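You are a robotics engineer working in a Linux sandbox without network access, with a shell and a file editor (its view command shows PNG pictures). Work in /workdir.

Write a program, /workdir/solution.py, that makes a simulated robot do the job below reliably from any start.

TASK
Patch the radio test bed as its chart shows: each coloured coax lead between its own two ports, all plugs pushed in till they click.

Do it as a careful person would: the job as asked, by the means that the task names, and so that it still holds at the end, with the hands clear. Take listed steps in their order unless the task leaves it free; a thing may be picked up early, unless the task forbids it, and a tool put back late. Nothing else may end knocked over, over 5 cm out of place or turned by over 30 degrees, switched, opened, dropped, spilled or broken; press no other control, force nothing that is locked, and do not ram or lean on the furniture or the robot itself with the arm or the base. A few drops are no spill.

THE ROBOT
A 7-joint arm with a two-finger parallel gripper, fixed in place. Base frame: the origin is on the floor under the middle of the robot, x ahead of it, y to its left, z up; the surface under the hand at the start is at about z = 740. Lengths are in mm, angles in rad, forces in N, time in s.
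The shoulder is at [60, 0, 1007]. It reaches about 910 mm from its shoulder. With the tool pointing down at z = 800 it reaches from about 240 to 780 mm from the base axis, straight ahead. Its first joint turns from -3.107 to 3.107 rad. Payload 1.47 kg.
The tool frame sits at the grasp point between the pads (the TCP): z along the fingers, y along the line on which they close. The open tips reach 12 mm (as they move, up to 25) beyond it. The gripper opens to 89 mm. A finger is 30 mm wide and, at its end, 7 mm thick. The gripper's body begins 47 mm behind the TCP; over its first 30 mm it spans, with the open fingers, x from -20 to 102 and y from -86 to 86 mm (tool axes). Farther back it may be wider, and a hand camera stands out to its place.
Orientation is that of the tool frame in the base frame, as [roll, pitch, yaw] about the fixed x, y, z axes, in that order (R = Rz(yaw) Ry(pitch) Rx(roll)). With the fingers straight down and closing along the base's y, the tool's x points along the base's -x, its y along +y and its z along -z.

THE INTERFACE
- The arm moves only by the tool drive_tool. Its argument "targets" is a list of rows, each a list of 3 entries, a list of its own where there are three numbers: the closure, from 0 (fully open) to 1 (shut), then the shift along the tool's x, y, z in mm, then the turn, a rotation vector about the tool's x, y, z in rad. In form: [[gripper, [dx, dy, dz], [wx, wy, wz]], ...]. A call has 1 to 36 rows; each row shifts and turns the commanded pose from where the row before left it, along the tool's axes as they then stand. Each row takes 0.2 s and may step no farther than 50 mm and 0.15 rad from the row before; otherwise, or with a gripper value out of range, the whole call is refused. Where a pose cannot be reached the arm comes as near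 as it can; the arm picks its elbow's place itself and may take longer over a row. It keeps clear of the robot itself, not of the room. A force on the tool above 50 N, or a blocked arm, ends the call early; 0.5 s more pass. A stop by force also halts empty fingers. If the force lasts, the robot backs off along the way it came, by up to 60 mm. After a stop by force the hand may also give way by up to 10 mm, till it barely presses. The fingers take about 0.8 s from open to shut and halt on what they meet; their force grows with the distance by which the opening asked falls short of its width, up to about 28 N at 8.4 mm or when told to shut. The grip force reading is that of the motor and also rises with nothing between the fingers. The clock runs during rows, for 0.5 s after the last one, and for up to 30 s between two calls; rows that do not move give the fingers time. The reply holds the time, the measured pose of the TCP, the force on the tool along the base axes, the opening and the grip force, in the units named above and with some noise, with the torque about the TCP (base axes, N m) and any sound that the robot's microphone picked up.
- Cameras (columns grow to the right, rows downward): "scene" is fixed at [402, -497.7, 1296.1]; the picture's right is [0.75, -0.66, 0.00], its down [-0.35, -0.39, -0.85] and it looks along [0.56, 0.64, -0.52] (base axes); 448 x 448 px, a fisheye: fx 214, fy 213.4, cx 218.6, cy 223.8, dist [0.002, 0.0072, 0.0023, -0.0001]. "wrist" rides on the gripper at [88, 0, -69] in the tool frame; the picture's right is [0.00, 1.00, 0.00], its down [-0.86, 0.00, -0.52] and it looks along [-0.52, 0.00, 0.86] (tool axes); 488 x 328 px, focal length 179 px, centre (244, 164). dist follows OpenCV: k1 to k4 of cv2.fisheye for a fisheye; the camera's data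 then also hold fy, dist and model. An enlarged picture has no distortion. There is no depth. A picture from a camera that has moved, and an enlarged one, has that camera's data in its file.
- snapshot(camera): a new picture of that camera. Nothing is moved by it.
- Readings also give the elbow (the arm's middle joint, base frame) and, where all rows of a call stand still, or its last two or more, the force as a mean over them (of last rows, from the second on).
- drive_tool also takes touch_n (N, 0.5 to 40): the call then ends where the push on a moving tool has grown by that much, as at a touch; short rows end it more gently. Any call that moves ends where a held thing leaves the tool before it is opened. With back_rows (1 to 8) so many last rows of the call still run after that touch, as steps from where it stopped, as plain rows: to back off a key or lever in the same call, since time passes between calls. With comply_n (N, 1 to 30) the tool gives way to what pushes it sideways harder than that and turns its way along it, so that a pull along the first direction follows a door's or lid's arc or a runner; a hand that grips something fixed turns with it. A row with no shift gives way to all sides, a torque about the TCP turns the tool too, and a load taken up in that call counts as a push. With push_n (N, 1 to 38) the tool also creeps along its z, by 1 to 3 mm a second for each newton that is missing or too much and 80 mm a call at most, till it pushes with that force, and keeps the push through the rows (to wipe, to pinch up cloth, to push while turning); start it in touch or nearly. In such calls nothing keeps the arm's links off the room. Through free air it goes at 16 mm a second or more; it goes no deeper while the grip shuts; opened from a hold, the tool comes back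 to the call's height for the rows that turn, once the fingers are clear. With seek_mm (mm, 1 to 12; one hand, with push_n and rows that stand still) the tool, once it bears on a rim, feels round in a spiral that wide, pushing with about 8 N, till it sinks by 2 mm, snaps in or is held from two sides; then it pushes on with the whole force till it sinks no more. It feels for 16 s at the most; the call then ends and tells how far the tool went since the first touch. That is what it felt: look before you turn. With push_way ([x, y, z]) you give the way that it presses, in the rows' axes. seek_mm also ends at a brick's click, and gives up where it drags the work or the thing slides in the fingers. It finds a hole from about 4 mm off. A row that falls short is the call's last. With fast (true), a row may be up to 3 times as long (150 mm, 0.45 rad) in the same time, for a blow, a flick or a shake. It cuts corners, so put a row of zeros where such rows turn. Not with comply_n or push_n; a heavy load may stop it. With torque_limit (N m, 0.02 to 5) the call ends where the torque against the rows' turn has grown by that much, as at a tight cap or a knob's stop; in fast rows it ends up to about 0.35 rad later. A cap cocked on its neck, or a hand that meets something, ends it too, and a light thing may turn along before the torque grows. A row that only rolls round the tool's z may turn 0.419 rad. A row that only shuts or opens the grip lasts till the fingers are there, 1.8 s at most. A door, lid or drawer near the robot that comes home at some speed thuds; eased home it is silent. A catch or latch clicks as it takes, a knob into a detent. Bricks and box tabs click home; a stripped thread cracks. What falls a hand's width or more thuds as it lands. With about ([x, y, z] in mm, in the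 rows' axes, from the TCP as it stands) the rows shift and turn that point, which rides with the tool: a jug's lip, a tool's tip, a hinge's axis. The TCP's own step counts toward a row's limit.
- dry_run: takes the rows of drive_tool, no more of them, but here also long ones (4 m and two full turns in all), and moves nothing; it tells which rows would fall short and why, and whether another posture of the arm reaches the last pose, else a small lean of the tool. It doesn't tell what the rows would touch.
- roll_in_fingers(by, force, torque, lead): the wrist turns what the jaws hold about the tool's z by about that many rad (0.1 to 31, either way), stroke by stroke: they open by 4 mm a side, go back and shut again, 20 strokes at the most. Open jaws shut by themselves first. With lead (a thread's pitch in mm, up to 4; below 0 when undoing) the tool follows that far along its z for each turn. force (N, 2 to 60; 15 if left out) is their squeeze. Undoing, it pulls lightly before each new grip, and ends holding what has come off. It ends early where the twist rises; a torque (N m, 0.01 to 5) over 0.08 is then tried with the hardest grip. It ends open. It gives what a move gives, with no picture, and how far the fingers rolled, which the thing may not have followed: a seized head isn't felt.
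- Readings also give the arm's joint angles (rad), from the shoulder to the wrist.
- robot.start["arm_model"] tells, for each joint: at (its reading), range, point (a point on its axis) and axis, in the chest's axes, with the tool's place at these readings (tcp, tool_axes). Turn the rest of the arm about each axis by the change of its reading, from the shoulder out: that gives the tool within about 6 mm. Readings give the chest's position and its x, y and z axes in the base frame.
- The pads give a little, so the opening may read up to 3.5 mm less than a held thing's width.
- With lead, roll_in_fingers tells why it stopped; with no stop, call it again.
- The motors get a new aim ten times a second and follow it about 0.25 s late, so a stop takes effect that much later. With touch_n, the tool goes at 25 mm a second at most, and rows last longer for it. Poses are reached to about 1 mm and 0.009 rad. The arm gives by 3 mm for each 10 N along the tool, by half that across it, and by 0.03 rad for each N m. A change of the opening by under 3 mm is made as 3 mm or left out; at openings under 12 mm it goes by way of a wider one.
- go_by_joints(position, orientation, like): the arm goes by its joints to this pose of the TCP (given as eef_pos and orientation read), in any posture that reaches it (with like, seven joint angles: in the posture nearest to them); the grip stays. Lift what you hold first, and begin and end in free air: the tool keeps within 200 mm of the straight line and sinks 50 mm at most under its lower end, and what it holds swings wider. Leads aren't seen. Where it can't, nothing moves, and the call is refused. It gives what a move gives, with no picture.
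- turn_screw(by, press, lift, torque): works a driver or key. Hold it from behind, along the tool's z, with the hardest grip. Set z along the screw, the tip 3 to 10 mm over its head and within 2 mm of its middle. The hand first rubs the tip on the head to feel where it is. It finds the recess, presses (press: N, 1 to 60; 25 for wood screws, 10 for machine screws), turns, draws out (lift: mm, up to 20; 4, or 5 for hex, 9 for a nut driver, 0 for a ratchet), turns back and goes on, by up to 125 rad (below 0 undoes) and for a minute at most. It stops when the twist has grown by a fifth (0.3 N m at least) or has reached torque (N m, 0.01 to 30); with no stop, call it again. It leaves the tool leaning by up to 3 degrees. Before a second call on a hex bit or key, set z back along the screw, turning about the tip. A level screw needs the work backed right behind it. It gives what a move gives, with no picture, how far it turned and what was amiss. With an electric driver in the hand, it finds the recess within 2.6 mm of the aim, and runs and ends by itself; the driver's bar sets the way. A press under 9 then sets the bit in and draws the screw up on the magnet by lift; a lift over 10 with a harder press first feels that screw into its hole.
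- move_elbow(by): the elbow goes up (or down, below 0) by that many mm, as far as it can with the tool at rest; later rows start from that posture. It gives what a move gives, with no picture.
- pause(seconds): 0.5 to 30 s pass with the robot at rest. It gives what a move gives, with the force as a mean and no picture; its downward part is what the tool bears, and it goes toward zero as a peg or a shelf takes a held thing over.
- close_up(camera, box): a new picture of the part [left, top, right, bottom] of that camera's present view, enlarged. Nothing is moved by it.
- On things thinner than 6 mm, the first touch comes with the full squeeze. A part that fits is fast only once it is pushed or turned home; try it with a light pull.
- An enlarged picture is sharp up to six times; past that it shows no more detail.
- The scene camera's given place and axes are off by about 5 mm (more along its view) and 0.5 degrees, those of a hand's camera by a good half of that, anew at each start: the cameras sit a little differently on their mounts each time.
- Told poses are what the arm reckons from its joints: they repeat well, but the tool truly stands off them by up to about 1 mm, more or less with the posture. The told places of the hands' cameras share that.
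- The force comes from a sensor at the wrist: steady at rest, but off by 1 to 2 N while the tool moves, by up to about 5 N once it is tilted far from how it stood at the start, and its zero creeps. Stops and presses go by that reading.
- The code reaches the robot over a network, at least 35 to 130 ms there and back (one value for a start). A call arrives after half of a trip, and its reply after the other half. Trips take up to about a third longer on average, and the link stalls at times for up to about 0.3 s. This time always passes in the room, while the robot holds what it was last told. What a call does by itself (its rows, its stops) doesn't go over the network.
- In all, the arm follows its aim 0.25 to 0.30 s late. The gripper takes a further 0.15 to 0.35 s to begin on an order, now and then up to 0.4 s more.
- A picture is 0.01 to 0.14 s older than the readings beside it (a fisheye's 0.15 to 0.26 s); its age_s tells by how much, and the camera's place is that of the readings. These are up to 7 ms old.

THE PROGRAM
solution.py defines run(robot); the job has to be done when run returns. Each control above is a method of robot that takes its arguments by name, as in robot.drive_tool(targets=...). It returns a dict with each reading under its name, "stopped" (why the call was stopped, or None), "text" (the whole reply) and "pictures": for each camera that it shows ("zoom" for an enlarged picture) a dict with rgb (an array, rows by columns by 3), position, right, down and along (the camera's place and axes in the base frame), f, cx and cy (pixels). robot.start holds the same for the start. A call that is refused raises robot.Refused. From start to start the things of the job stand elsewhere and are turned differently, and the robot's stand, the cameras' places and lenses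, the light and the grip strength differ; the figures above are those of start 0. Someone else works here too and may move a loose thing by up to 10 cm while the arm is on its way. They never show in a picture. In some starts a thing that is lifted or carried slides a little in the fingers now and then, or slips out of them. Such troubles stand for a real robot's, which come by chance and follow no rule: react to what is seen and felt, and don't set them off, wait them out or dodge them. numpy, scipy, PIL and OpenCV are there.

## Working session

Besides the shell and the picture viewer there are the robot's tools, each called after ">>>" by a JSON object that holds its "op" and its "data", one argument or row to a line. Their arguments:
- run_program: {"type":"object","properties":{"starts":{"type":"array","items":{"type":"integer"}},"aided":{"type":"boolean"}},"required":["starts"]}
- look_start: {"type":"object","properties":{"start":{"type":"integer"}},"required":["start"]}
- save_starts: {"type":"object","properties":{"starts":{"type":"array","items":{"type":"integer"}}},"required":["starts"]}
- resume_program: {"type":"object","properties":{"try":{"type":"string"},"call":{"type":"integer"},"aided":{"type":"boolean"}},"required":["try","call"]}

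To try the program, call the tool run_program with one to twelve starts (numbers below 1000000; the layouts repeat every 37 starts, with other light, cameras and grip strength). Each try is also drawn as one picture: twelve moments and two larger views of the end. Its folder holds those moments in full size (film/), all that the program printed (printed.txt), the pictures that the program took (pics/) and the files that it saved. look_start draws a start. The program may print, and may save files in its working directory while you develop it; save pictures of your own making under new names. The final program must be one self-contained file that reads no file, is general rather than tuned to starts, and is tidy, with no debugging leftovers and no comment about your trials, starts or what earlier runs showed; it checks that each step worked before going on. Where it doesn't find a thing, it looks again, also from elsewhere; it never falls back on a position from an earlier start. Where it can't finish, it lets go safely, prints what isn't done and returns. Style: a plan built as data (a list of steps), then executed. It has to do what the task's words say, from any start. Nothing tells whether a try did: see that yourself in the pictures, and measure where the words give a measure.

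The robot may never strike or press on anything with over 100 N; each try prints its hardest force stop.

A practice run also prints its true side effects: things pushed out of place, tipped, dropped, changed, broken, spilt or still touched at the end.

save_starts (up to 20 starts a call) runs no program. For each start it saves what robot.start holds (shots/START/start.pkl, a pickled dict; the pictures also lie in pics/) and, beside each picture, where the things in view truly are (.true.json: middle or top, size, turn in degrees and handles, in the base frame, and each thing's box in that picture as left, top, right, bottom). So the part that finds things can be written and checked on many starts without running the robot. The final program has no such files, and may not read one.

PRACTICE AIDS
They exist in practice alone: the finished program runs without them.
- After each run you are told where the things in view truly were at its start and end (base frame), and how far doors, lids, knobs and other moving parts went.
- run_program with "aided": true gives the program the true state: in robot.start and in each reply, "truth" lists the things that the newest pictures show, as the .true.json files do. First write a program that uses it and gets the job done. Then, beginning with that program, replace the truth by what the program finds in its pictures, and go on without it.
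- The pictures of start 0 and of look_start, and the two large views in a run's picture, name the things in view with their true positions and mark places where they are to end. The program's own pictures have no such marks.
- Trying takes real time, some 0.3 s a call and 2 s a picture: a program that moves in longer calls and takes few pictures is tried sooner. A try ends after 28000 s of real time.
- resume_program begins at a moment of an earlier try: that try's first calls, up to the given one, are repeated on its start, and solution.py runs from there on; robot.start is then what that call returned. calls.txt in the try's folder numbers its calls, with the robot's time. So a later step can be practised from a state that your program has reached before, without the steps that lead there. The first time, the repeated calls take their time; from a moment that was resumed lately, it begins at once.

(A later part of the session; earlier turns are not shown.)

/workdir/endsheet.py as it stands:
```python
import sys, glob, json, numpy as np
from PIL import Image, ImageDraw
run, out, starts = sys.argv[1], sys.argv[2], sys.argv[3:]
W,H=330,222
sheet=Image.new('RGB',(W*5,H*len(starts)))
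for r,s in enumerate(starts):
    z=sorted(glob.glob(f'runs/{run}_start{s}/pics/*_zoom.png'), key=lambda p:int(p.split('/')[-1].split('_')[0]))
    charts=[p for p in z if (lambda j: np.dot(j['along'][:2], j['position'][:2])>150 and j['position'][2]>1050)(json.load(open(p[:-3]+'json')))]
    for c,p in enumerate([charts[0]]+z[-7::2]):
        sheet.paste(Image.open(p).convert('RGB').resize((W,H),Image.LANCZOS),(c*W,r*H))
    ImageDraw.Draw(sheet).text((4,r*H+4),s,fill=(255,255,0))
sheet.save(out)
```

>>> {"op": "run_program", "data": {
  "starts": [2022,2024,2028,2029,2032,2034,2036,2040,2045,2049,2053,2056]
}}

```text
start 2022: the program ran to its end; ended at 784 s after 514 calls; force stops 0; side effects: none; picture: runs/033_start2022/film.png
truly, at the start (base frame, mm): red coax lead middle [231.0, 554.0, 743.0]; red coax plug middle [166.0, 719.0, 746.0], turned -6.0 degrees; red coax plug middle [389.0, 477.0, 746.0], turned -86.0 degrees; yellow coax lead middle [141.0, 386.0, 741.0]; yellow coax plug middle [307.0, 323.0, 746.0], turned -82.0 degrees; blue coax lead middle [145.0, 613.0, 745.0]; blue coax plug middle [313.0, 596.0, 746.0], turned -62.0 degrees; green coax lead middle [436.0, 301.0, 743.0]; green coax plug middle [316.0, 433.0, 746.0], turned 15.0 degrees; green coax plug middle [612.0, 280.0, 746.0], turned -67.0 degrees; orange coax lead middle [597.0, 187.0, 749.0]; orange coax plug middle [501.0, 335.0, 746.0], turned 4.0 degrees; purple coax lead middle [450.0, 221.0, 744.0]; purple coax plug middle [391.0, 386.0, 747.0], turned -11.0 degrees; purple coax plug middle [607.0, 143.0, 746.0], turned -87.0 degrees; channel emulator middle [494.0, 572.0, 774.0], turned -46.0 degrees
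truly, at the end (base frame, mm): red coax lead middle [215.0, 602.0, 766.0]; red coax plug middle [179.0, 745.0, 780.0], turned -47.0 degrees; red coax plug middle [366.0, 566.0, 779.0], turned -49.0 degrees; yellow coax lead middle [204.0, 588.0, 764.0]; yellow coax plug middle [209.0, 713.0, 780.0], turned -48.0 degrees; yellow coax plug middle [336.0, 597.0, 780.0], turned -46.0 degrees; blue coax lead middle [256.0, 545.0, 759.0]; blue coax plug middle [239.0, 679.0, 779.0], turned -47.0 degrees; blue coax plug middle [398.0, 533.0, 779.0], turned -46.0 degrees; green coax lead middle [496.0, 343.0, 765.0]; green coax plug middle [450.0, 477.0, 780.0], turned -44.0 degrees; green coax plug middle [651.0, 328.0, 780.0], turned -46.0 degrees; orange coax lead middle [527.0, 311.0, 765.0]; orange coax plug middle [482.0, 445.0, 779.0], turned -43.0 degrees; orange coax plug middle [682.0, 296.0, 779.0], turned -47.0 degrees; purple coax lead middle [500.0, 311.0, 764.0]
All leads are plugged in as the chart shows.

start 2024: the program ran to its end; ended at 794 s after 529 calls; force stops 0; side effects: none; picture: runs/033_start2024/film.png
truly, at the start (base frame, mm): red coax lead middle [299.0, 447.0, 743.0]; red coax plug middle [215.0, 603.0, 746.0], turned 0.0 degrees; red coax plug middle [466.0, 386.0, 746.0], turned -82.0 degrees; yellow coax lead middle [163.0, 337.0, 743.0]; yellow coax plug middle [77.0, 492.0, 746.0], turned 0.0 degrees; yellow coax plug middle [330.0, 276.0, 746.0], turned -82.0 degrees; blue coax lead middle [207.0, 449.0, 744.0]; blue coax plug middle [96.0, 587.0, 746.0], turned 10.0 degrees; blue coax plug middle [381.0, 417.0, 747.0], turned -72.0 degrees; green coax lead middle [612.0, 130.0, 743.0]; green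 coax plug middle [558.0, 299.0, 746.0], turned -11.0 degrees; orange coax lead middle [457.0, 49.0, 743.0]; orange coax plug middle [399.0, 216.0, 746.0], turned -9.0 degrees; orange coax plug middle [611.0, -40.0, 746.0], turned -91.0 degrees; purple coax lead middle [493.0, 143.0, 743.0]; purple coax plug middle [405.0, 297.0, 746.0], turned 1.0 degrees
truly, at the end (base frame, mm): red coax lead middle [308.0, 459.0, 764.0]; red coax plug middle [274.0, 600.0, 779.0], turned -46.0 degrees; red coax plug middle [457.0, 433.0, 780.0], turned -46.0 degrees; yellow coax lead middle [297.0, 447.0, 762.0]; yellow coax plug middle [305.0, 568.0, 780.0], turned -48.0 degrees; yellow coax plug middle [426.0, 465.0, 780.0], turned -45.0 degrees; blue coax lead middle [349.0, 404.0, 758.0]; blue coax plug middle [336.0, 535.0, 780.0], turned -47.0 degrees; blue coax plug middle [489.0, 401.0, 779.0], turned -45.0 degrees; green coax lead middle [571.0, 191.0, 765.0]; green coax plug middle [542.0, 347.0, 780.0], turned -44.0 degrees; green coax plug middle [705.0, 141.0, 780.0], turned -40.0 degrees; orange coax lead middle [603.0, 160.0, 773.0]; orange coax plug middle [574.0, 315.0, 780.0], turned -45.0 degrees; orange coax plug middle [740.0, 112.0, 780.0], turned -40.0 degrees; purple coax lead middle [565.0, 159.0, 760.0]
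All leads are plugged in as the chart shows.

start 2028: the program ran to its end; ended at 953 s after 682 calls; force stops 0; side effects: none; picture: runs/033_start2028/film.png
truly, at the start (base frame, mm): red coax lead middle [150.0, 511.0, 744.0]; red coax plug middle [306.0, 436.0, 746.0], turned -87.0 degrees; yellow coax lead middle [173.0, 456.0, 745.0]; yellow coax plug middle [142.0, 625.0, 747.0], turned -22.0 degrees; yellow coax plug middle [320.0, 366.0, 746.0], turned -90.0 degrees; blue coax lead middle [116.0, 568.0, 743.0]; blue coax plug middle [266.0, 467.0, 746.0], turned -100.0 degrees; green coax lead middle [549.0, 130.0, 743.0]; green coax plug middle [459.0, 282.0, 746.0], turned 2.0 degrees; orange coax lead middle [323.0, 97.0, 743.0]; orange coax plug middle [277.0, 269.0, 746.0], turned -14.0 degrees; orange coax plug middle [470.0, -2.0, 746.0], turned -96.0 degrees; purple coax lead middle [438.0, 119.0, 743.0]; purple coax plug middle [364.0, 281.0, 746.0], turned -4.0 degrees; purple coax plug middle [599.0, 46.0, 746.0], turned -86.0 degrees; channel emulator middle [461.0, 463.0, 774.0], turned -43.0 degrees
truly, at the end (base frame, mm): red coax lead middle [189.0, 483.0, 765.0]; red coax plug middle [147.0, 630.0, 779.0], turned -47.0 degrees; red coax plug middle [334.0, 450.0, 779.0], turned -45.0 degrees; yellow coax lead middle [186.0, 463.0, 765.0]; yellow coax plug middle [176.0, 596.0, 780.0], turned -49.0 degrees; yellow coax plug middle [302.0, 479.0, 779.0], turned -41.0 degrees; blue coax lead middle [220.0, 443.0, 767.0]; blue coax plug middle [205.0, 562.0, 780.0], turned -50.0 degrees; blue coax plug middle [367.0, 419.0, 780.0], turned -44.0 degrees; green coax lead middle [447.0, 228.0, 760.0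]; green coax plug middle [422.0, 367.0, 779.0], turned -43.0 degrees; green coax plug middle [598.0, 205.0, 779.0], turned -59.0 degrees; orange coax lead middle [472.0, 194.0, 766.0]; orange coax plug middle [455.0, 337.0, 780.0], turned -43.0 degrees; orange coax plug middle [622.0, 166.0, 780.0], turned -59.0 degrees; purple coax lead middle [459.0, 205.0, 761.0]
All leads are plugged in as the chart shows.

start 2029: the program ran to its end; ended at 776 s after 561 calls; force stops 0; side effects: none; picture: runs/033_start2029/film.png
truly, at the start (base frame, mm): red coax lead middle [416.0, 234.0, 743.0]; red coax plug middle [492.0, 395.0, 746.0], turned -53.0 degrees; red coax plug middle [465.0, 63.0, 746.0], turned -137.0 degrees; yellow coax lead middle [268.0, 223.0, 743.0]; yellow coax plug middle [327.0, 390.0, 746.0], turned -48.0 degrees; yellow coax plug middle [333.0, 58.0, 746.0], turned -130.0 degrees; blue coax lead middle [430.0, 327.0, 745.0]; blue coax plug middle [513.0, 482.0, 746.0], turned -57.0 degrees; blue coax plug middle [472.0, 155.0, 746.0], turned -138.0 degrees; green coax lead middle [421.0, -303.0, 743.0]; green coax plug middle [435.0, -126.0, 746.0], turned -33.0 degrees; green coax plug middle [526.0, -446.0, 746.0], turned -115.0 degrees; orange coax lead middle [213.0, -154.0, 738.0]; orange coax plug middle [272.0, 13.0, 746.0], turned -48.0 degrees; orange coax plug middle [275.0, -319.0, 746.0], turned -130.0 degrees; purple coax lead middle [335.0, -285.0, 743.0]
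truly, at the end (base frame, mm): red coax lead middle [427.0, 215.0, 764.0]; red coax plug middle [515.0, 339.0, 779.0], turned -93.0 degrees; red coax plug middle [496.0, 82.0, 779.0], turned -92.0 degrees; yellow coax lead middle [409.0, 216.0, 762.0]; yellow coax plug middle [512.0, 295.0, 780.0], turned -95.0 degrees; yellow coax plug middle [496.0, 126.0, 780.0], turned -90.0 degrees; blue coax lead middle [413.0, 148.0, 762.0]; blue coax plug middle [509.0, 250.0, 780.0], turned -94.0 degrees; blue coax plug middle [496.0, 37.0, 779.0], turned -91.0 degrees; green coax lead middle [415.0, -160.0, 762.0]; green coax plug middle [497.0, -39.0, 779.0], turned -88.0 degrees; green coax plug middle [499.0, -285.0, 780.0], turned -96.0 degrees; orange coax lead middle [412.0, -204.0, 769.0]; orange coax plug middle [497.0, -84.0, 780.0], turned -90.0 degrees; orange coax plug middle [495.0, -330.0, 780.0], turned -95.0 degrees; purple coax lead middle [399.0, -182.0, 761.0]
All leads are plugged in as the chart shows.

start 2032: the program ran to its end; ended at 898 s after 655 calls; force stops 0; side effects: none; picture: runs/033_start2032/film.png
truly, at the start (base frame, mm): red coax lead middle [442.0, 246.0, 745.0]; red coax plug middle [526.0, 402.0, 746.0], turned -56.0 degrees; red coax plug middle [484.0, 75.0, 746.0], turned -138.0 degrees; yellow coax lead middle [245.0, 171.0, 743.0]; yellow coax plug middle [284.0, -2.0, 746.0], turned -139.0 degrees; blue coax lead middle [435.0, 144.0, 743.0]; blue coax plug middle [516.0, 302.0, 746.0], turned -53.0 degrees; blue coax plug middle [478.0, -27.0, 746.0], turned -137.0 degrees; green coax lead middle [445.0, -328.0, 743.0]; green coax plug middle [470.0, -159.0, 746.0], turned -38.0 degrees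; green coax plug middle [534.0, -485.0, 746.0], turned -120.0 degrees; orange coax lead middle [251.0, -262.0, 743.0]; orange coax plug middle [328.0, -102.0, 747.0], turned -54.0 degrees; orange coax plug middle [298.0, -433.0, 746.0], turned -136.0 degrees; purple coax lead middle [328.0, -209.0, 743.0]; purple coax plug middle [348.0, -33.0, 746.0], turned -35.0 degrees
truly, at the end (base frame, mm): red coax lead middle [447.0, 165.0, 761.0]; red coax plug middle [541.0, 287.0, 779.0], turned -83.0 degrees; red coax plug middle [520.0, 39.0, 779.0], turned -95.0 degrees; yellow coax lead middle [436.0, 167.0, 761.0]; yellow coax plug middle [545.0, 243.0, 780.0], turned -85.0 degrees; yellow coax plug middle [522.0, 84.0, 780.0], turned -93.0 degrees; blue coax lead middle [442.0, 100.0, 760.0]; blue coax plug middle [550.0, 198.0, 780.0], turned -85.0 degrees; blue coax plug middle [516.0, -6.0, 779.0], turned -93.0 degrees; green coax lead middle [445.0, -200.0, 764.0]; green coax plug middle [513.0, -82.0, 779.0], turned -91.0 degrees; green coax plug middle [529.0, -336.0, 779.0], turned -97.0 degrees; orange coax lead middle [438.0, -252.0, 764.0]; orange coax plug middle [510.0, -127.0, 779.0], turned -91.0 degrees; orange coax plug middle [525.0, -381.0, 780.0], turned -97.0 degrees; purple coax lead middle [422.0, -231.0, 761.0]
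All leads are plugged in as the chart shows.

start 2034: the program ran to its end; ended at 732 s after 490 calls; force stops 0; side effects: none; picture: runs/033_start2034/film.png
truly, at the start (base frame, mm): red coax lead middle [243.0, 409.0, 744.0]; red coax plug middle [402.0, 334.0, 746.0], turned -87.0 degrees; yellow coax lead middle [142.0, 320.0, 742.0]; yellow coax plug middle [296.0, 233.0, 746.0], turned -91.0 degrees; blue coax lead middle [221.0, 478.0, 743.0]; blue coax plug middle [394.0, 442.0, 746.0], turned -72.0 degrees; green coax lead middle [576.0, 191.0, 743.0]; green coax plug middle [490.0, 349.0, 746.0], turned -1.0 degrees; green coax plug middle [739.0, 129.0, 746.0], turned -82.0 degrees; orange coax lead middle [398.0, 97.0, 743.0]; orange coax plug middle [356.0, 269.0, 746.0], turned -14.0 degrees; orange coax plug middle [544.0, -5.0, 746.0], turned -96.0 degrees; purple coax lead middle [631.0, 91.0, 743.0]; purple coax plug middle [515.0, 225.0, 746.0], turned 13.0 degrees; purple coax plug middle [807.0, 67.0, 746.0], turned -69.0 degrees
truly, at the end (base frame, mm): red coax lead middle [270.0, 478.0, 764.0]; red coax plug middle [219.0, 619.0, 779.0], turned -40.0 degrees; red coax plug middle [422.0, 456.0, 779.0], turned -43.0 degrees; yellow coax lead middle [259.0, 464.0, 762.0]; yellow coax plug middle [253.0, 590.0, 780.0], turned -42.0 degrees; yellow coax plug middle [389.0, 485.0, 779.0], turned -41.0 degrees; blue coax lead middle [315.0, 425.0, 762.0]; blue coax plug middle [286.0, 559.0, 779.0], turned -42.0 degrees; blue coax plug middle [457.0, 426.0, 779.0], turned -41.0 degrees; green coax lead middle [562.0, 228.0, 764.0]; green coax plug middle [514.0, 377.0, 779.0], turned -38.0 degrees;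 green coax plug middle [707.0, 203.0, 780.0], turned -41.0 degrees; orange coax lead middle [593.0, 201.0, 771.0]; orange coax plug middle [548.0, 347.0, 780.0], turned -39.0 degrees; orange coax plug middle [741.0, 172.0, 780.0], turned -40.0 degrees; purple coax lead middle [561.0, 200.0, 760.0]
All leads are plugged in as the chart shows.

start 2036: the program ran to its end; ended at 788 s after 543 calls; force stops 0; side effects: none; picture: runs/033_start2036/film.png
truly, at the start (base frame, mm): red coax lead middle [225.0, 544.0, 743.0]; red coax plug middle [387.0, 470.0, 746.0], turned -86.0 degrees; yellow coax lead middle [176.0, 409.0, 743.0]; yellow coax plug middle [345.0, 345.0, 746.0], turned -80.0 degrees; blue coax lead middle [148.0, 515.0, 743.0]; blue coax plug middle [300.0, 428.0, 746.0], turned -91.0 degrees; green coax lead middle [671.0, 203.0, 743.0]; green coax plug middle [543.0, 326.0, 746.0], turned 18.0 degrees; green coax plug middle [848.0, 195.0, 746.0], turned -64.0 degrees; orange coax lead middle [452.0, 139.0, 743.0]; orange coax plug middle [384.0, 303.0, 746.0], turned -7.0 degrees; orange coax plug middle [610.0, 59.0, 746.0], turned -88.0 degrees; purple coax lead middle [361.0, 182.0, 744.0]; purple coax plug middle [266.0, 332.0, 746.0], turned 6.0 degrees; purple coax plug middle [530.0, 133.0, 747.0], turned -77.0 degrees; channel emulator middle [535.0, 526.0, 774.0], turned -50.0 degrees
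truly, at the end (base frame, mm): red coax lead middle [267.0, 534.0, 759.0]; red coax plug middle [236.0, 679.0, 779.0], turned -25.0 degrees; red coax plug middle [408.0, 527.0, 779.0], turned -50.0 degrees; yellow coax lead middle [255.0, 544.0, 762.0]; yellow coax plug middle [277.0, 659.0, 780.0], turned -25.0 degrees; yellow coax plug middle [379.0, 561.0, 780.0], turned -49.0 degrees; blue coax lead middle [314.0, 495.0, 762.0]; blue coax plug middle [317.0, 641.0, 780.0], turned -26.0 degrees; blue coax plug middle [437.0, 492.0, 779.0], turned -49.0 degrees; green coax lead middle [523.0, 289.0, 765.0]; green coax plug middle [486.0, 433.0, 779.0], turned -46.0 degrees; green coax plug middle [671.0, 254.0, 780.0], turned -46.0 degrees; orange coax lead middle [552.0, 258.0, 772.0]; orange coax plug middle [515.0, 401.0, 780.0], turned -50.0 degrees; orange coax plug middle [703.0, 222.0, 780.0], turned -46.0 degrees; purple coax lead middle [520.0, 257.0, 760.0]
All leads are plugged in as the chart shows.

start 2040: the program ran to its end; ended at 757 s after 533 calls; force stops 0; side effects: none; picture: runs/033_start2040/film.png
truly, at the start (base frame, mm): red coax lead middle [177.0, 293.0, 743.0]; red coax plug middle [174.0, 470.0, 746.0], turned -26.0 degrees; red coax plug middle [298.0, 170.0, 746.0], turned -101.0 degrees; yellow coax lead middle [164.0, 304.0, 745.0]; yellow coax plug middle [57.0, 450.0, 746.0], turned 10.0 degrees; yellow coax plug middle [336.0, 246.0, 746.0], turned -86.0 degrees; blue coax lead middle [212.0, 454.0, 743.0]; blue coax plug middle [154.0, 624.0, 746.0], turned -12.0 degrees; blue coax plug middle [352.0, 358.0, 746.0], turned -94.0 degrees; green coax lead middle [455.0, 114.0, 743.0];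 green coax plug middle [390.0, 278.0, 746.0], turned -7.0 degrees; green coax plug middle [613.0, 32.0, 746.0], turned -89.0 degrees; orange coax lead middle [454.0, -17.0, 743.0]; orange coax plug middle [376.0, 142.0, 746.0], turned -2.0 degrees; orange coax plug middle [618.0, -86.0, 746.0], turned -84.0 degrees; purple coax lead middle [632.0, 64.0, 743.0]
truly, at the end (base frame, mm): red coax lead middle [247.0, 426.0, 769.0]; red coax plug middle [219.0, 577.0, 779.0], turned -52.0 degrees; red coax plug middle [389.0, 374.0, 780.0], turned -48.0 degrees; yellow coax lead middle [231.0, 413.0, 758.0]; yellow coax plug middle [247.0, 541.0, 779.0], turned -52.0 degrees; yellow coax plug middle [359.0, 406.0, 779.0], turned -47.0 degrees; blue coax lead middle [289.0, 361.0, 762.0]; blue coax plug middle [275.0, 505.0, 780.0], turned -52.0 degrees; blue coax plug middle [420.0, 341.0, 779.0], turned -48.0 degrees; green coax lead middle [504.0, 148.0, 768.0]; green coax plug middle [471.0, 285.0, 780.0], turned -46.0 degrees; green coax plug middle [657.0, 129.0, 780.0], turned -49.0 degrees; orange coax lead middle [534.0, 115.0, 769.0]; orange coax plug middle [501.0, 252.0, 780.0], turned -47.0 degrees; orange coax plug middle [686.0, 95.0, 780.0], turned -49.0 degrees; purple coax lead middle [510.0, 118.0, 759.0]
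All leads are plugged in as the chart shows.

start 2045: the program ran to its end; ended at 681 s after 470 calls; force stops 0; side effects: none; picture: runs/033_start2045/film.png
truly, at the start (base frame, mm): red coax lead middle [225.0, 402.0, 743.0]; red coax plug middle [152.0, 564.0, 746.0], turned -4.0 degrees; red coax plug middle [387.0, 329.0, 746.0], turned -86.0 degrees; yellow coax lead middle [153.0, 441.0, 745.0]; yellow coax plug middle [41.0, 574.0, 746.0], turned 8.0 degrees; yellow coax plug middle [330.0, 421.0, 746.0], turned -70.0 degrees; blue coax lead middle [191.0, 367.0, 743.0]; blue coax plug middle [117.0, 529.0, 746.0], turned -3.0 degrees; blue coax plug middle [352.0, 294.0, 746.0], turned -86.0 degrees; green coax lead middle [544.0, 84.0, 743.0]; green coax plug middle [470.0, 245.0, 746.0], turned -4.0 degrees; orange coax lead middle [443.0, -33.0, 743.0]; orange coax plug middle [343.0, 114.0, 746.0], turned 6.0 degrees; purple coax lead middle [508.0, 49.0, 743.0]; purple coax plug middle [435.0, 210.0, 746.0], turned -4.0 degrees; transmitter middle [309.0, 606.0, 774.0], turned -33.0 degrees
truly, at the end (base frame, mm): red coax lead middle [262.0, 397.0, 763.0]; red coax plug middle [220.0, 548.0, 779.0], turned -30.0 degrees; red coax plug middle [404.0, 381.0, 779.0], turned -41.0 degrees; yellow coax lead middle [263.0, 390.0, 762.0]; yellow coax plug middle [256.0, 524.0, 779.0], turned -35.0 degrees; yellow coax plug middle [371.0, 407.0, 780.0], turned -35.0 degrees; blue coax lead middle [308.0, 355.0, 766.0]; blue coax plug middle [295.0, 500.0, 780.0], turned -32.0 degrees; blue coax plug middle [440.0, 352.0, 780.0], turned -39.0 degrees; green coax lead middle [513.0, 155.0, 761.0]; green coax plug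 middle [498.0, 304.0, 780.0], turned -39.0 degrees; green coax plug middle [655.0, 120.0, 780.0], turned -56.0 degrees; orange coax lead middle [541.0, 123.0, 768.0]; orange coax plug middle [532.0, 276.0, 780.0], turned -39.0 degrees; orange coax plug middle [680.0, 83.0, 780.0], turned -55.0 degrees; purple coax lead middle [521.0, 136.0, 761.0]
All leads are plugged in as the chart shows.

start 2049: the program ran to its end; ended at 810 s after 554 calls; force stops 0; side effects: none; picture: runs/033_start2049/film.png
truly, at the start (base frame, mm): red coax lead middle [117.0, 502.0, 743.0]; red coax plug middle [281.0, 435.0, 746.0], turned -84.0 degrees; yellow coax lead middle [110.0, 463.0, 745.0]; yellow coax plug middle [103.0, 641.0, 746.0], turned -25.0 degrees; yellow coax plug middle [231.0, 333.0, 746.0], turned -108.0 degrees; blue coax lead middle [84.0, 474.0, 743.0]; blue coax plug middle [246.0, 400.0, 746.0], turned -87.0 degrees; green coax lead middle [438.0, 190.0, 743.0]; green coax plug middle [364.0, 352.0, 746.0], turned -4.0 degrees; green coax plug middle [599.0, 117.0, 746.0], turned -86.0 degrees; orange coax lead middle [522.0, 105.0, 744.0]; orange coax plug middle [451.0, 265.0, 746.0], turned -4.0 degrees; orange coax plug middle [685.0, 29.0, 746.0], turned -86.0 degrees; purple coax lead middle [439.0, 139.0, 744.0]; purple coax plug middle [414.0, 309.0, 747.0], turned -25.0 degrees; purple coax plug middle [580.0, 34.0, 746.0], turned -98.0 degrees
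truly, at the end (base frame, mm): red coax lead middle [148.0, 508.0, 762.0]; red coax plug middle [111.0, 659.0, 780.0], turned -32.0 degrees; red coax plug middle [292.0, 475.0, 780.0], turned -48.0 degrees; yellow coax lead middle [140.0, 501.0, 760.0]; yellow coax plug middle [150.0, 637.0, 780.0], turned -33.0 degrees; yellow coax plug middle [262.0, 507.0, 779.0], turned -45.0 degrees; blue coax lead middle [192.0, 462.0, 766.0]; blue coax plug middle [188.0, 612.0, 780.0], turned -33.0 degrees; blue coax plug middle [323.0, 442.0, 780.0], turned -47.0 degrees; green coax lead middle [395.0, 247.0, 765.0]; green coax plug middle [374.0, 387.0, 780.0], turned -46.0 degrees; green coax plug middle [546.0, 216.0, 780.0], turned -50.0 degrees; orange coax lead middle [426.0, 215.0, 761.0]; orange coax plug middle [405.0, 354.0, 779.0], turned -46.0 degrees; orange coax plug middle [576.0, 182.0, 779.0], turned -51.0 degrees; purple coax lead middle [400.0, 232.0, 765.0]
All leads are plugged in as the chart shows.

start 2053: the program ran to its end; ended at 804 s after 521 calls; force stops 0; side effects: none; picture: runs/033_start2053/film.png
truly, at the start (base frame, mm): red coax lead middle [190.0, 570.0, 743.0]; red coax plug middle [126.0, 735.0, 746.0], turned -7.0 degrees; red coax plug middle [347.0, 487.0, 746.0], turned -89.0 degrees; yellow coax lead middle [91.0, 549.0, 743.0]; yellow coax plug middle [12.0, 707.0, 746.0], turned -2.0 degrees; yellow coax plug middle [255.0, 481.0, 746.0], turned -83.0 degrees; blue coax lead middle [126.0, 463.0, 744.0]; blue coax plug middle [65.0, 630.0, 747.0], turned -7.0 degrees; blue coax plug middle [282.0, 379.0, 746.0], turned -89.0 degrees; green coax lead middle [406.0, 247.0, 743.0]; green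 coax plug middle [367.0, 419.0, 746.0], turned -16.0 degrees; green coax plug middle [550.0, 142.0, 746.0], turned -98.0 degrees; orange coax lead middle [493.0, 133.0, 748.0]; orange coax plug middle [469.0, 302.0, 746.0], turned -21.0 degrees; orange coax plug middle [624.0, 8.0, 746.0], turned -103.0 degrees; purple coax lead middle [321.0, 158.0, 743.0]
truly, at the end (base frame, mm): red coax lead middle [230.0, 507.0, 764.0]; red coax plug middle [185.0, 644.0, 780.0], turned -39.0 degrees; red coax plug middle [382.0, 497.0, 780.0], turned -44.0 degrees; yellow coax lead middle [221.0, 496.0, 763.0]; yellow coax plug middle [218.0, 615.0, 780.0], turned -42.0 degrees; yellow coax plug middle [349.0, 527.0, 780.0], turned -42.0 degrees; blue coax lead middle [275.0, 456.0, 761.0]; blue coax plug middle [253.0, 586.0, 780.0], turned -41.0 degrees; blue coax plug middle [415.0, 466.0, 780.0], turned -43.0 degrees; green coax lead middle [501.0, 272.0, 765.0]; green coax plug middle [470.0, 415.0, 779.0], turned -42.0 degrees; green coax plug middle [655.0, 238.0, 780.0], turned -60.0 degrees; orange coax lead middle [526.0, 246.0, 763.0]; orange coax plug middle [504.0, 385.0, 780.0], turned -42.0 degrees; orange coax plug middle [678.0, 199.0, 780.0], turned -59.0 degrees; purple coax lead middle [509.0, 248.0, 765.0]
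All leads are plugged in as the chart shows.

start 2056: the program ran to its end; ended at 817 s after 549 calls; force stops 0; side effects: none; picture: runs/033_start2056/film.png
truly, at the start (base frame, mm): red coax lead middle [279.0, 564.0, 743.0]; red coax plug middle [258.0, 740.0, 746.0], turned -22.0 degrees; red coax plug middle [411.0, 445.0, 746.0], turned -104.0 degrees; yellow coax lead middle [229.0, 309.0, 743.0]; yellow coax plug middle [147.0, 470.0, 746.0], turned 0.0 degrees; yellow coax plug middle [390.0, 219.0, 747.0], turned -98.0 degrees; blue coax lead middle [261.0, 438.0, 743.0]; blue coax plug middle [187.0, 599.0, 746.0], turned -4.0 degrees; blue coax plug middle [422.0, 364.0, 746.0], turned -86.0 degrees; green coax lead middle [468.0, 149.0, 745.0]; green coax plug middle [348.0, 281.0, 747.0], turned 12.0 degrees; green coax plug middle [646.0, 115.0, 746.0], turned -77.0 degrees; orange coax lead middle [544.0, 84.0, 743.0]; orange coax plug middle [470.0, 245.0, 746.0], turned -4.0 degrees; purple coax lead middle [725.0, 155.0, 743.0]; purple coax plug middle [619.0, 297.0, 746.0], turned 8.0 degrees
truly, at the end (base frame, mm): red coax lead middle [336.0, 470.0, 764.0]; red coax plug middle [289.0, 605.0, 780.0], turned -44.0 degrees; red coax plug middle [491.0, 456.0, 779.0], turned -46.0 degrees; yellow coax lead middle [326.0, 455.0, 763.0]; yellow coax plug middle [321.0, 573.0, 780.0], turned -45.0 degrees; yellow coax plug middle [458.0, 485.0, 780.0], turned -43.0 degrees; blue coax lead middle [378.0, 414.0, 760.0]; blue coax plug middle [352.0, 541.0, 780.0], turned -45.0 degrees; blue coax plug middle [523.0, 423.0, 779.0], turned -44.0 degrees; green coax lead middle [595.0, 221.0, 767.0]; green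 coax plug middle [578.0, 372.0, 780.0], turned -43.0 degrees; green coax plug middle [739.0, 177.0, 780.0], turned -55.0 degrees; orange coax lead middle [624.0, 187.0, 770.0]; orange coax plug middle [611.0, 341.0, 780.0], turned -43.0 degrees; orange coax plug middle [765.0, 140.0, 780.0], turned -55.0 degrees; purple coax lead middle [600.0, 198.0, 760.0]
All leads are plugged in as the chart shows.
```

```bash
cd /workdir && md5sum solution.py final_v2.py && python3 endsheet.py 033 end_a.png 2022 2024 2028 2029 2032 2034 && python3 endsheet.py 033 end_b.png 2036 2040 2045 2049 2053 2056; ls runs | grep 033; for d in runs/033_start*; do echo "== $d"; cat $d/printed.txt | tail -5; done
```

```text
35519a033230402bebc3201eda607447  solution.py
35519a033230402bebc3201eda607447  final_v2.py
033_start2022
033_start2024
033_start2028
033_start2029
033_start2032
033_start2034
033_start2036
033_start2040
033_start2045
033_start2049
033_start2053
033_start2056
== runs/033_start2022
All leads are plugged in as the chart shows.
== runs/033_start2024
All leads are plugged in as the chart shows.
== runs/033_start2028
All leads are plugged in as the chart shows.
== runs/033_start2029
All leads are plugged in as the chart shows.
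== runs/033_start2032
All leads are plugged in as the chart shows.
== runs/033_start2034
All leads are plugged in as the chart shows.
== runs/033_start2036
All leads are plugged in as the chart shows.
== runs/033_start2040
All leads are plugged in as the chart shows.
== runs/033_start2045
All leads are plugged in as the chart shows.
== runs/033_start2049
All leads are plugged in as the chart shows.
== runs/033_start2053
All leads are plugged in as the chart shows.
== runs/033_start2056
All leads are plugged in as the chart shows.
```

View /workdir/end_a.png

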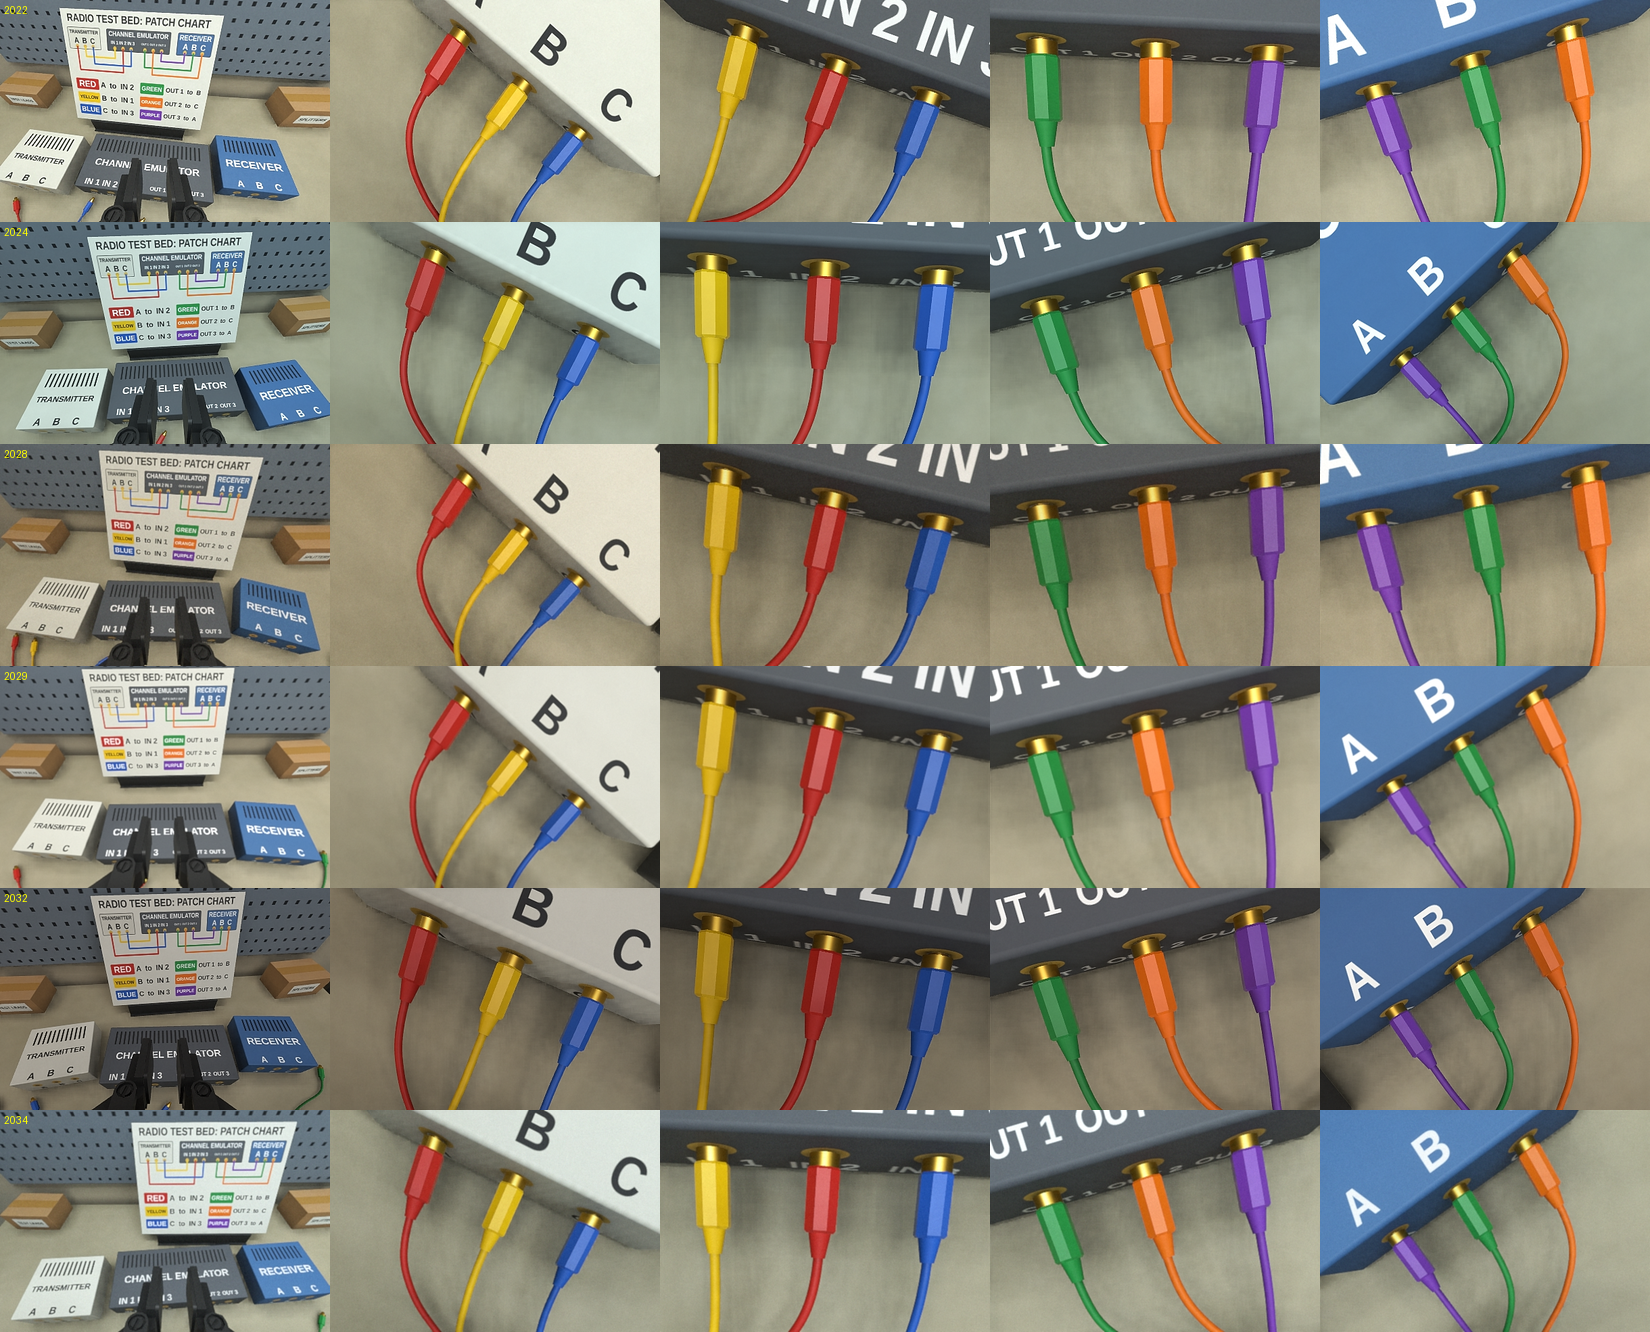

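View /workdir/end_b.png

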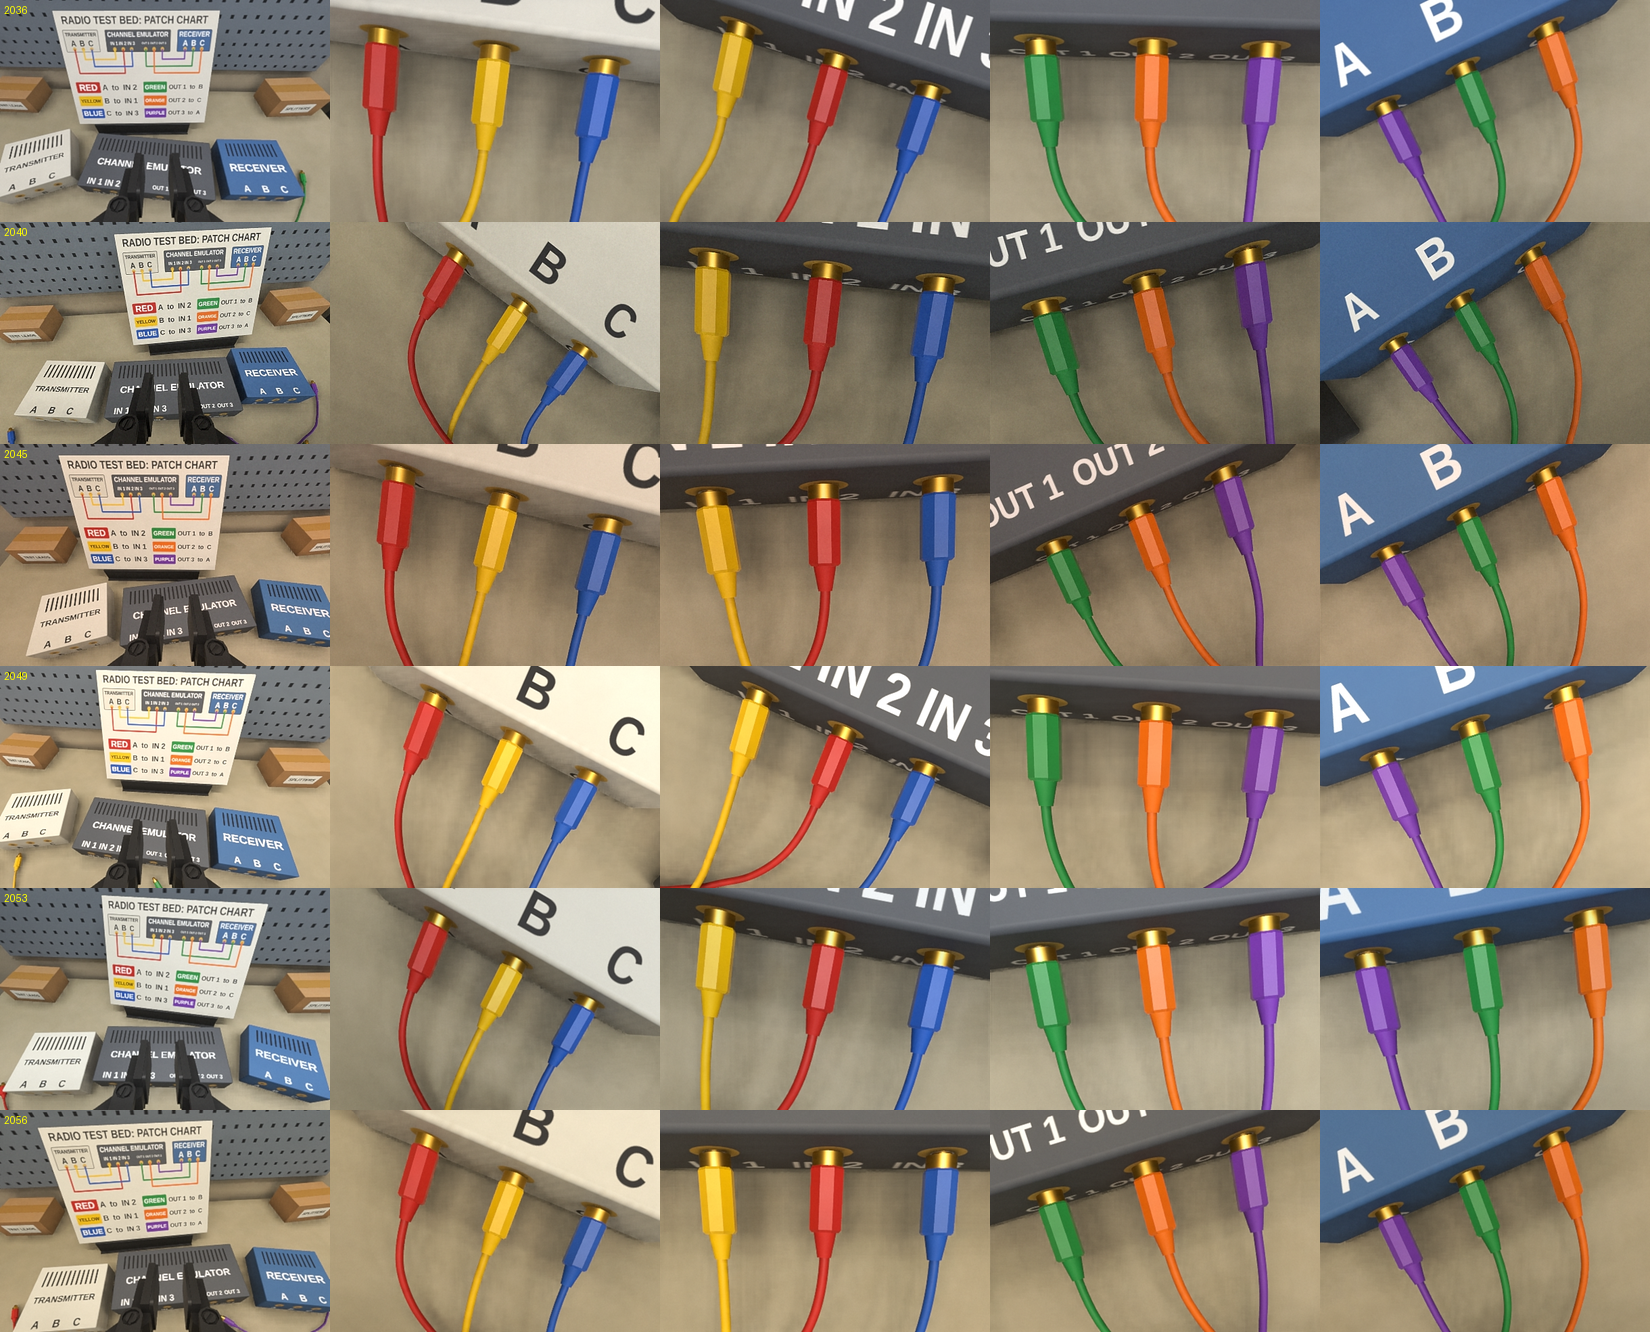

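```bash
cd /workdir && cat endsheet.py; ls runs/033_start2022; head -30 runs/033_start2022/calls.txt | cut -c1-200; for d in runs/033_start*; do echo "== $d $(wc -l < $d/calls.txt) calls; last: $(tail -1 $d/calls.txt | cut -c1-80)"; grep -n snapshot $d/calls.txt | cut -c1-70 | tr '\n' ';'; echo; done
```

```text
import sys, glob, json, numpy as np
from PIL import Image, ImageDraw
run, out, starts = sys.argv[1], sys.argv[2], sys.argv[3:]
W,H=330,222
sheet=Image.new('RGB',(W*5,H*len(starts)))
for r,s in enumerate(starts):
    z=sorted(glob.glob(f'runs/{run}_start{s}/pics/*_zoom.png'), key=lambda p:int(p.split('/')[-1].split('_')[0]))
    charts=[p for p in z if (lambda j: np.dot(j['along'][:2], j['position'][:2])>150 and j['position'][2]>1050)(json.load(open(p[:-3]+'json')))]
    for c,p in enumerate([charts[0]]+z[-7::2]):
        sheet.paste(Image.open(p).convert('RGB').resize((W,H),Image.LANCZOS),(c*W,r*H))
    ImageDraw.Draw(sheet).text((4,r*H+4),s,fill=(255,255,0))
sheet.save(out)
calls.txt
film
film.png
pics
printed.txt
solution.py
1 2.3 s drive_tool
2 7.8 s drive_tool
3 7.9 s snapshot
4 13.3 s drive_tool
5 13.4 s snapshot
6 17.6 s drive_tool
7 17.8 s close_up
8 17.9 s close_up
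9 21.2 s drive_tool
10 22.9 s drive_tool
11 23.1 s close_up
12 25.0 s drive_tool
13 29.3 s drive_tool
14 30.6 s drive_tool
15 32.1 s drive_tool
16 34.6 s drive_tool
17 36.2 s go_by_joints
18 37.3 s drive_tool
19 37.4 s snapshot
20 39.8 s drive_tool
21 39.9 s close_up
22 40.0 s close_up
23 41.6 s drive_tool
24 41.7 s close_up
25 45.2 s drive_tool
26 45.3 s snapshot
27 48.0 s drive_tool
28 48.1 s close_up
29 48.2 s close_up
30 49.8 s drive_tool
== runs/033_start2022 514 calls; last: 514 784.3 s drive_tool
3:3 7.9 s snapshot;5:5 13.4 s snapshot;19:19 37.4 s snapshot;26:26 45.3 s snapshot;38:38 57.1 s snapshot;214:214 322.4 s snapshot;226:226 334.1 s snapshot;
== runs/033_start2024 529 calls; last: 529 793.9 s drive_tool
3:3 7.1 s snapshot;15:15 28.7 s snapshot;22:22 36.7 s snapshot;34:34 48.2 s snapshot;177:177 251.9 s snapshot;184:184 260.0 s snapshot;
== runs/033_start2028 682 calls; last: 682 953.3 s drive_tool
3:3 7.4 s snapshot;5:5 12.5 s snapshot;17:17 32.2 s snapshot;24:24 40.1 s snapshot;36:36 50.8 s snapshot;234:234 327.6 s snapshot;241:241 335.4 s snapshot;270:270 368.6 s snapshot;277:277 376.4 s snapshot;416:416 564.6 s snapshot;423:423 572.4 s snapshot;
== runs/033_start2029 561 calls; last: 561 776.0 s drive_tool
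4:4 6.6 s snapshot;16:16 27.1 s snapshot;23:23 33.9 s snapshot;35:35 44.2 s snapshot;432:432 606.0 s snapshot;446:446 619.2 s snapshot;462:462 635.0 s snapshot;474:474 645.8 s snapshot;
== runs/033_start2032 655 calls; last: 655 898.2 s drive_tool
3:3 7.8 s snapshot;5:5 12.7 s snapshot;17:17 33.5 s snapshot;24:24 40.1 s snapshot;36:36 51.1 s snapshot;140:140 181.5 s snapshot;147:147 188.1 s snapshot;169:169 208.7 s snapshot;176:176 215.2 s snapshot;528:528 726.6 s snapshot;535:535 733.1 s snapshot;557:557 755.9 s snapshot;564:564 762.4 s snapshot;
== runs/033_start2034 490 calls; last: 490 731.6 s drive_tool
4:4 6.8 s snapshot;6:6 13.0 s snapshot;18:18 33.9 s snapshot;25:25 41.8 s snapshot;37:37 52.6 s snapshot;
== runs/033_start2036 543 calls; last: 543 788.3 s drive_tool
3:3 8.4 s snapshot;5:5 13.8 s snapshot;19:19 36.2 s snapshot;26:26 43.5 s snapshot;38:38 53.8 s snapshot;
== runs/033_start2040 533 calls; last: 533 756.7 s drive_tool
4:4 6.8 s snapshot;6:6 12.8 s snapshot;18:18 33.5 s snapshot;25:25 40.3 s snapshot;37:37 51.2 s snapshot;
== runs/033_start2045 470 calls; last: 470 680.6 s drive_tool
3:3 7.8 s snapshot;15:15 28.7 s snapshot;22:22 35.4 s snapshot;34:34 46.1 s snapshot;
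== runs/033_start2049 554 calls; last: 554 810.2 s drive_tool
3:3 7.9 s snapshot;5:5 13.5 s snapshot;19:19 37.3 s snapshot;26:26 45.3 s snapshot;38:38 55.6 s snapshot;252:252 382.9 s snapshot;264:264 393.4 s snapshot;
== runs/033_start2053 521 calls; last: 521 804.1 s drive_tool
3:3 7.2 s snapshot;15:15 30.4 s snapshot;22:22 38.2 s snapshot;34:34 49.9 s snapshot;
== runs/033_start2056 549 calls; last: 549 817.0 s drive_tool
3:3 7.6 s snapshot;5:5 12.4 s snapshot;17:17 34.0 s snapshot;24:24 42.1 s snapshot;36:36 53.1 s snapshot;
```

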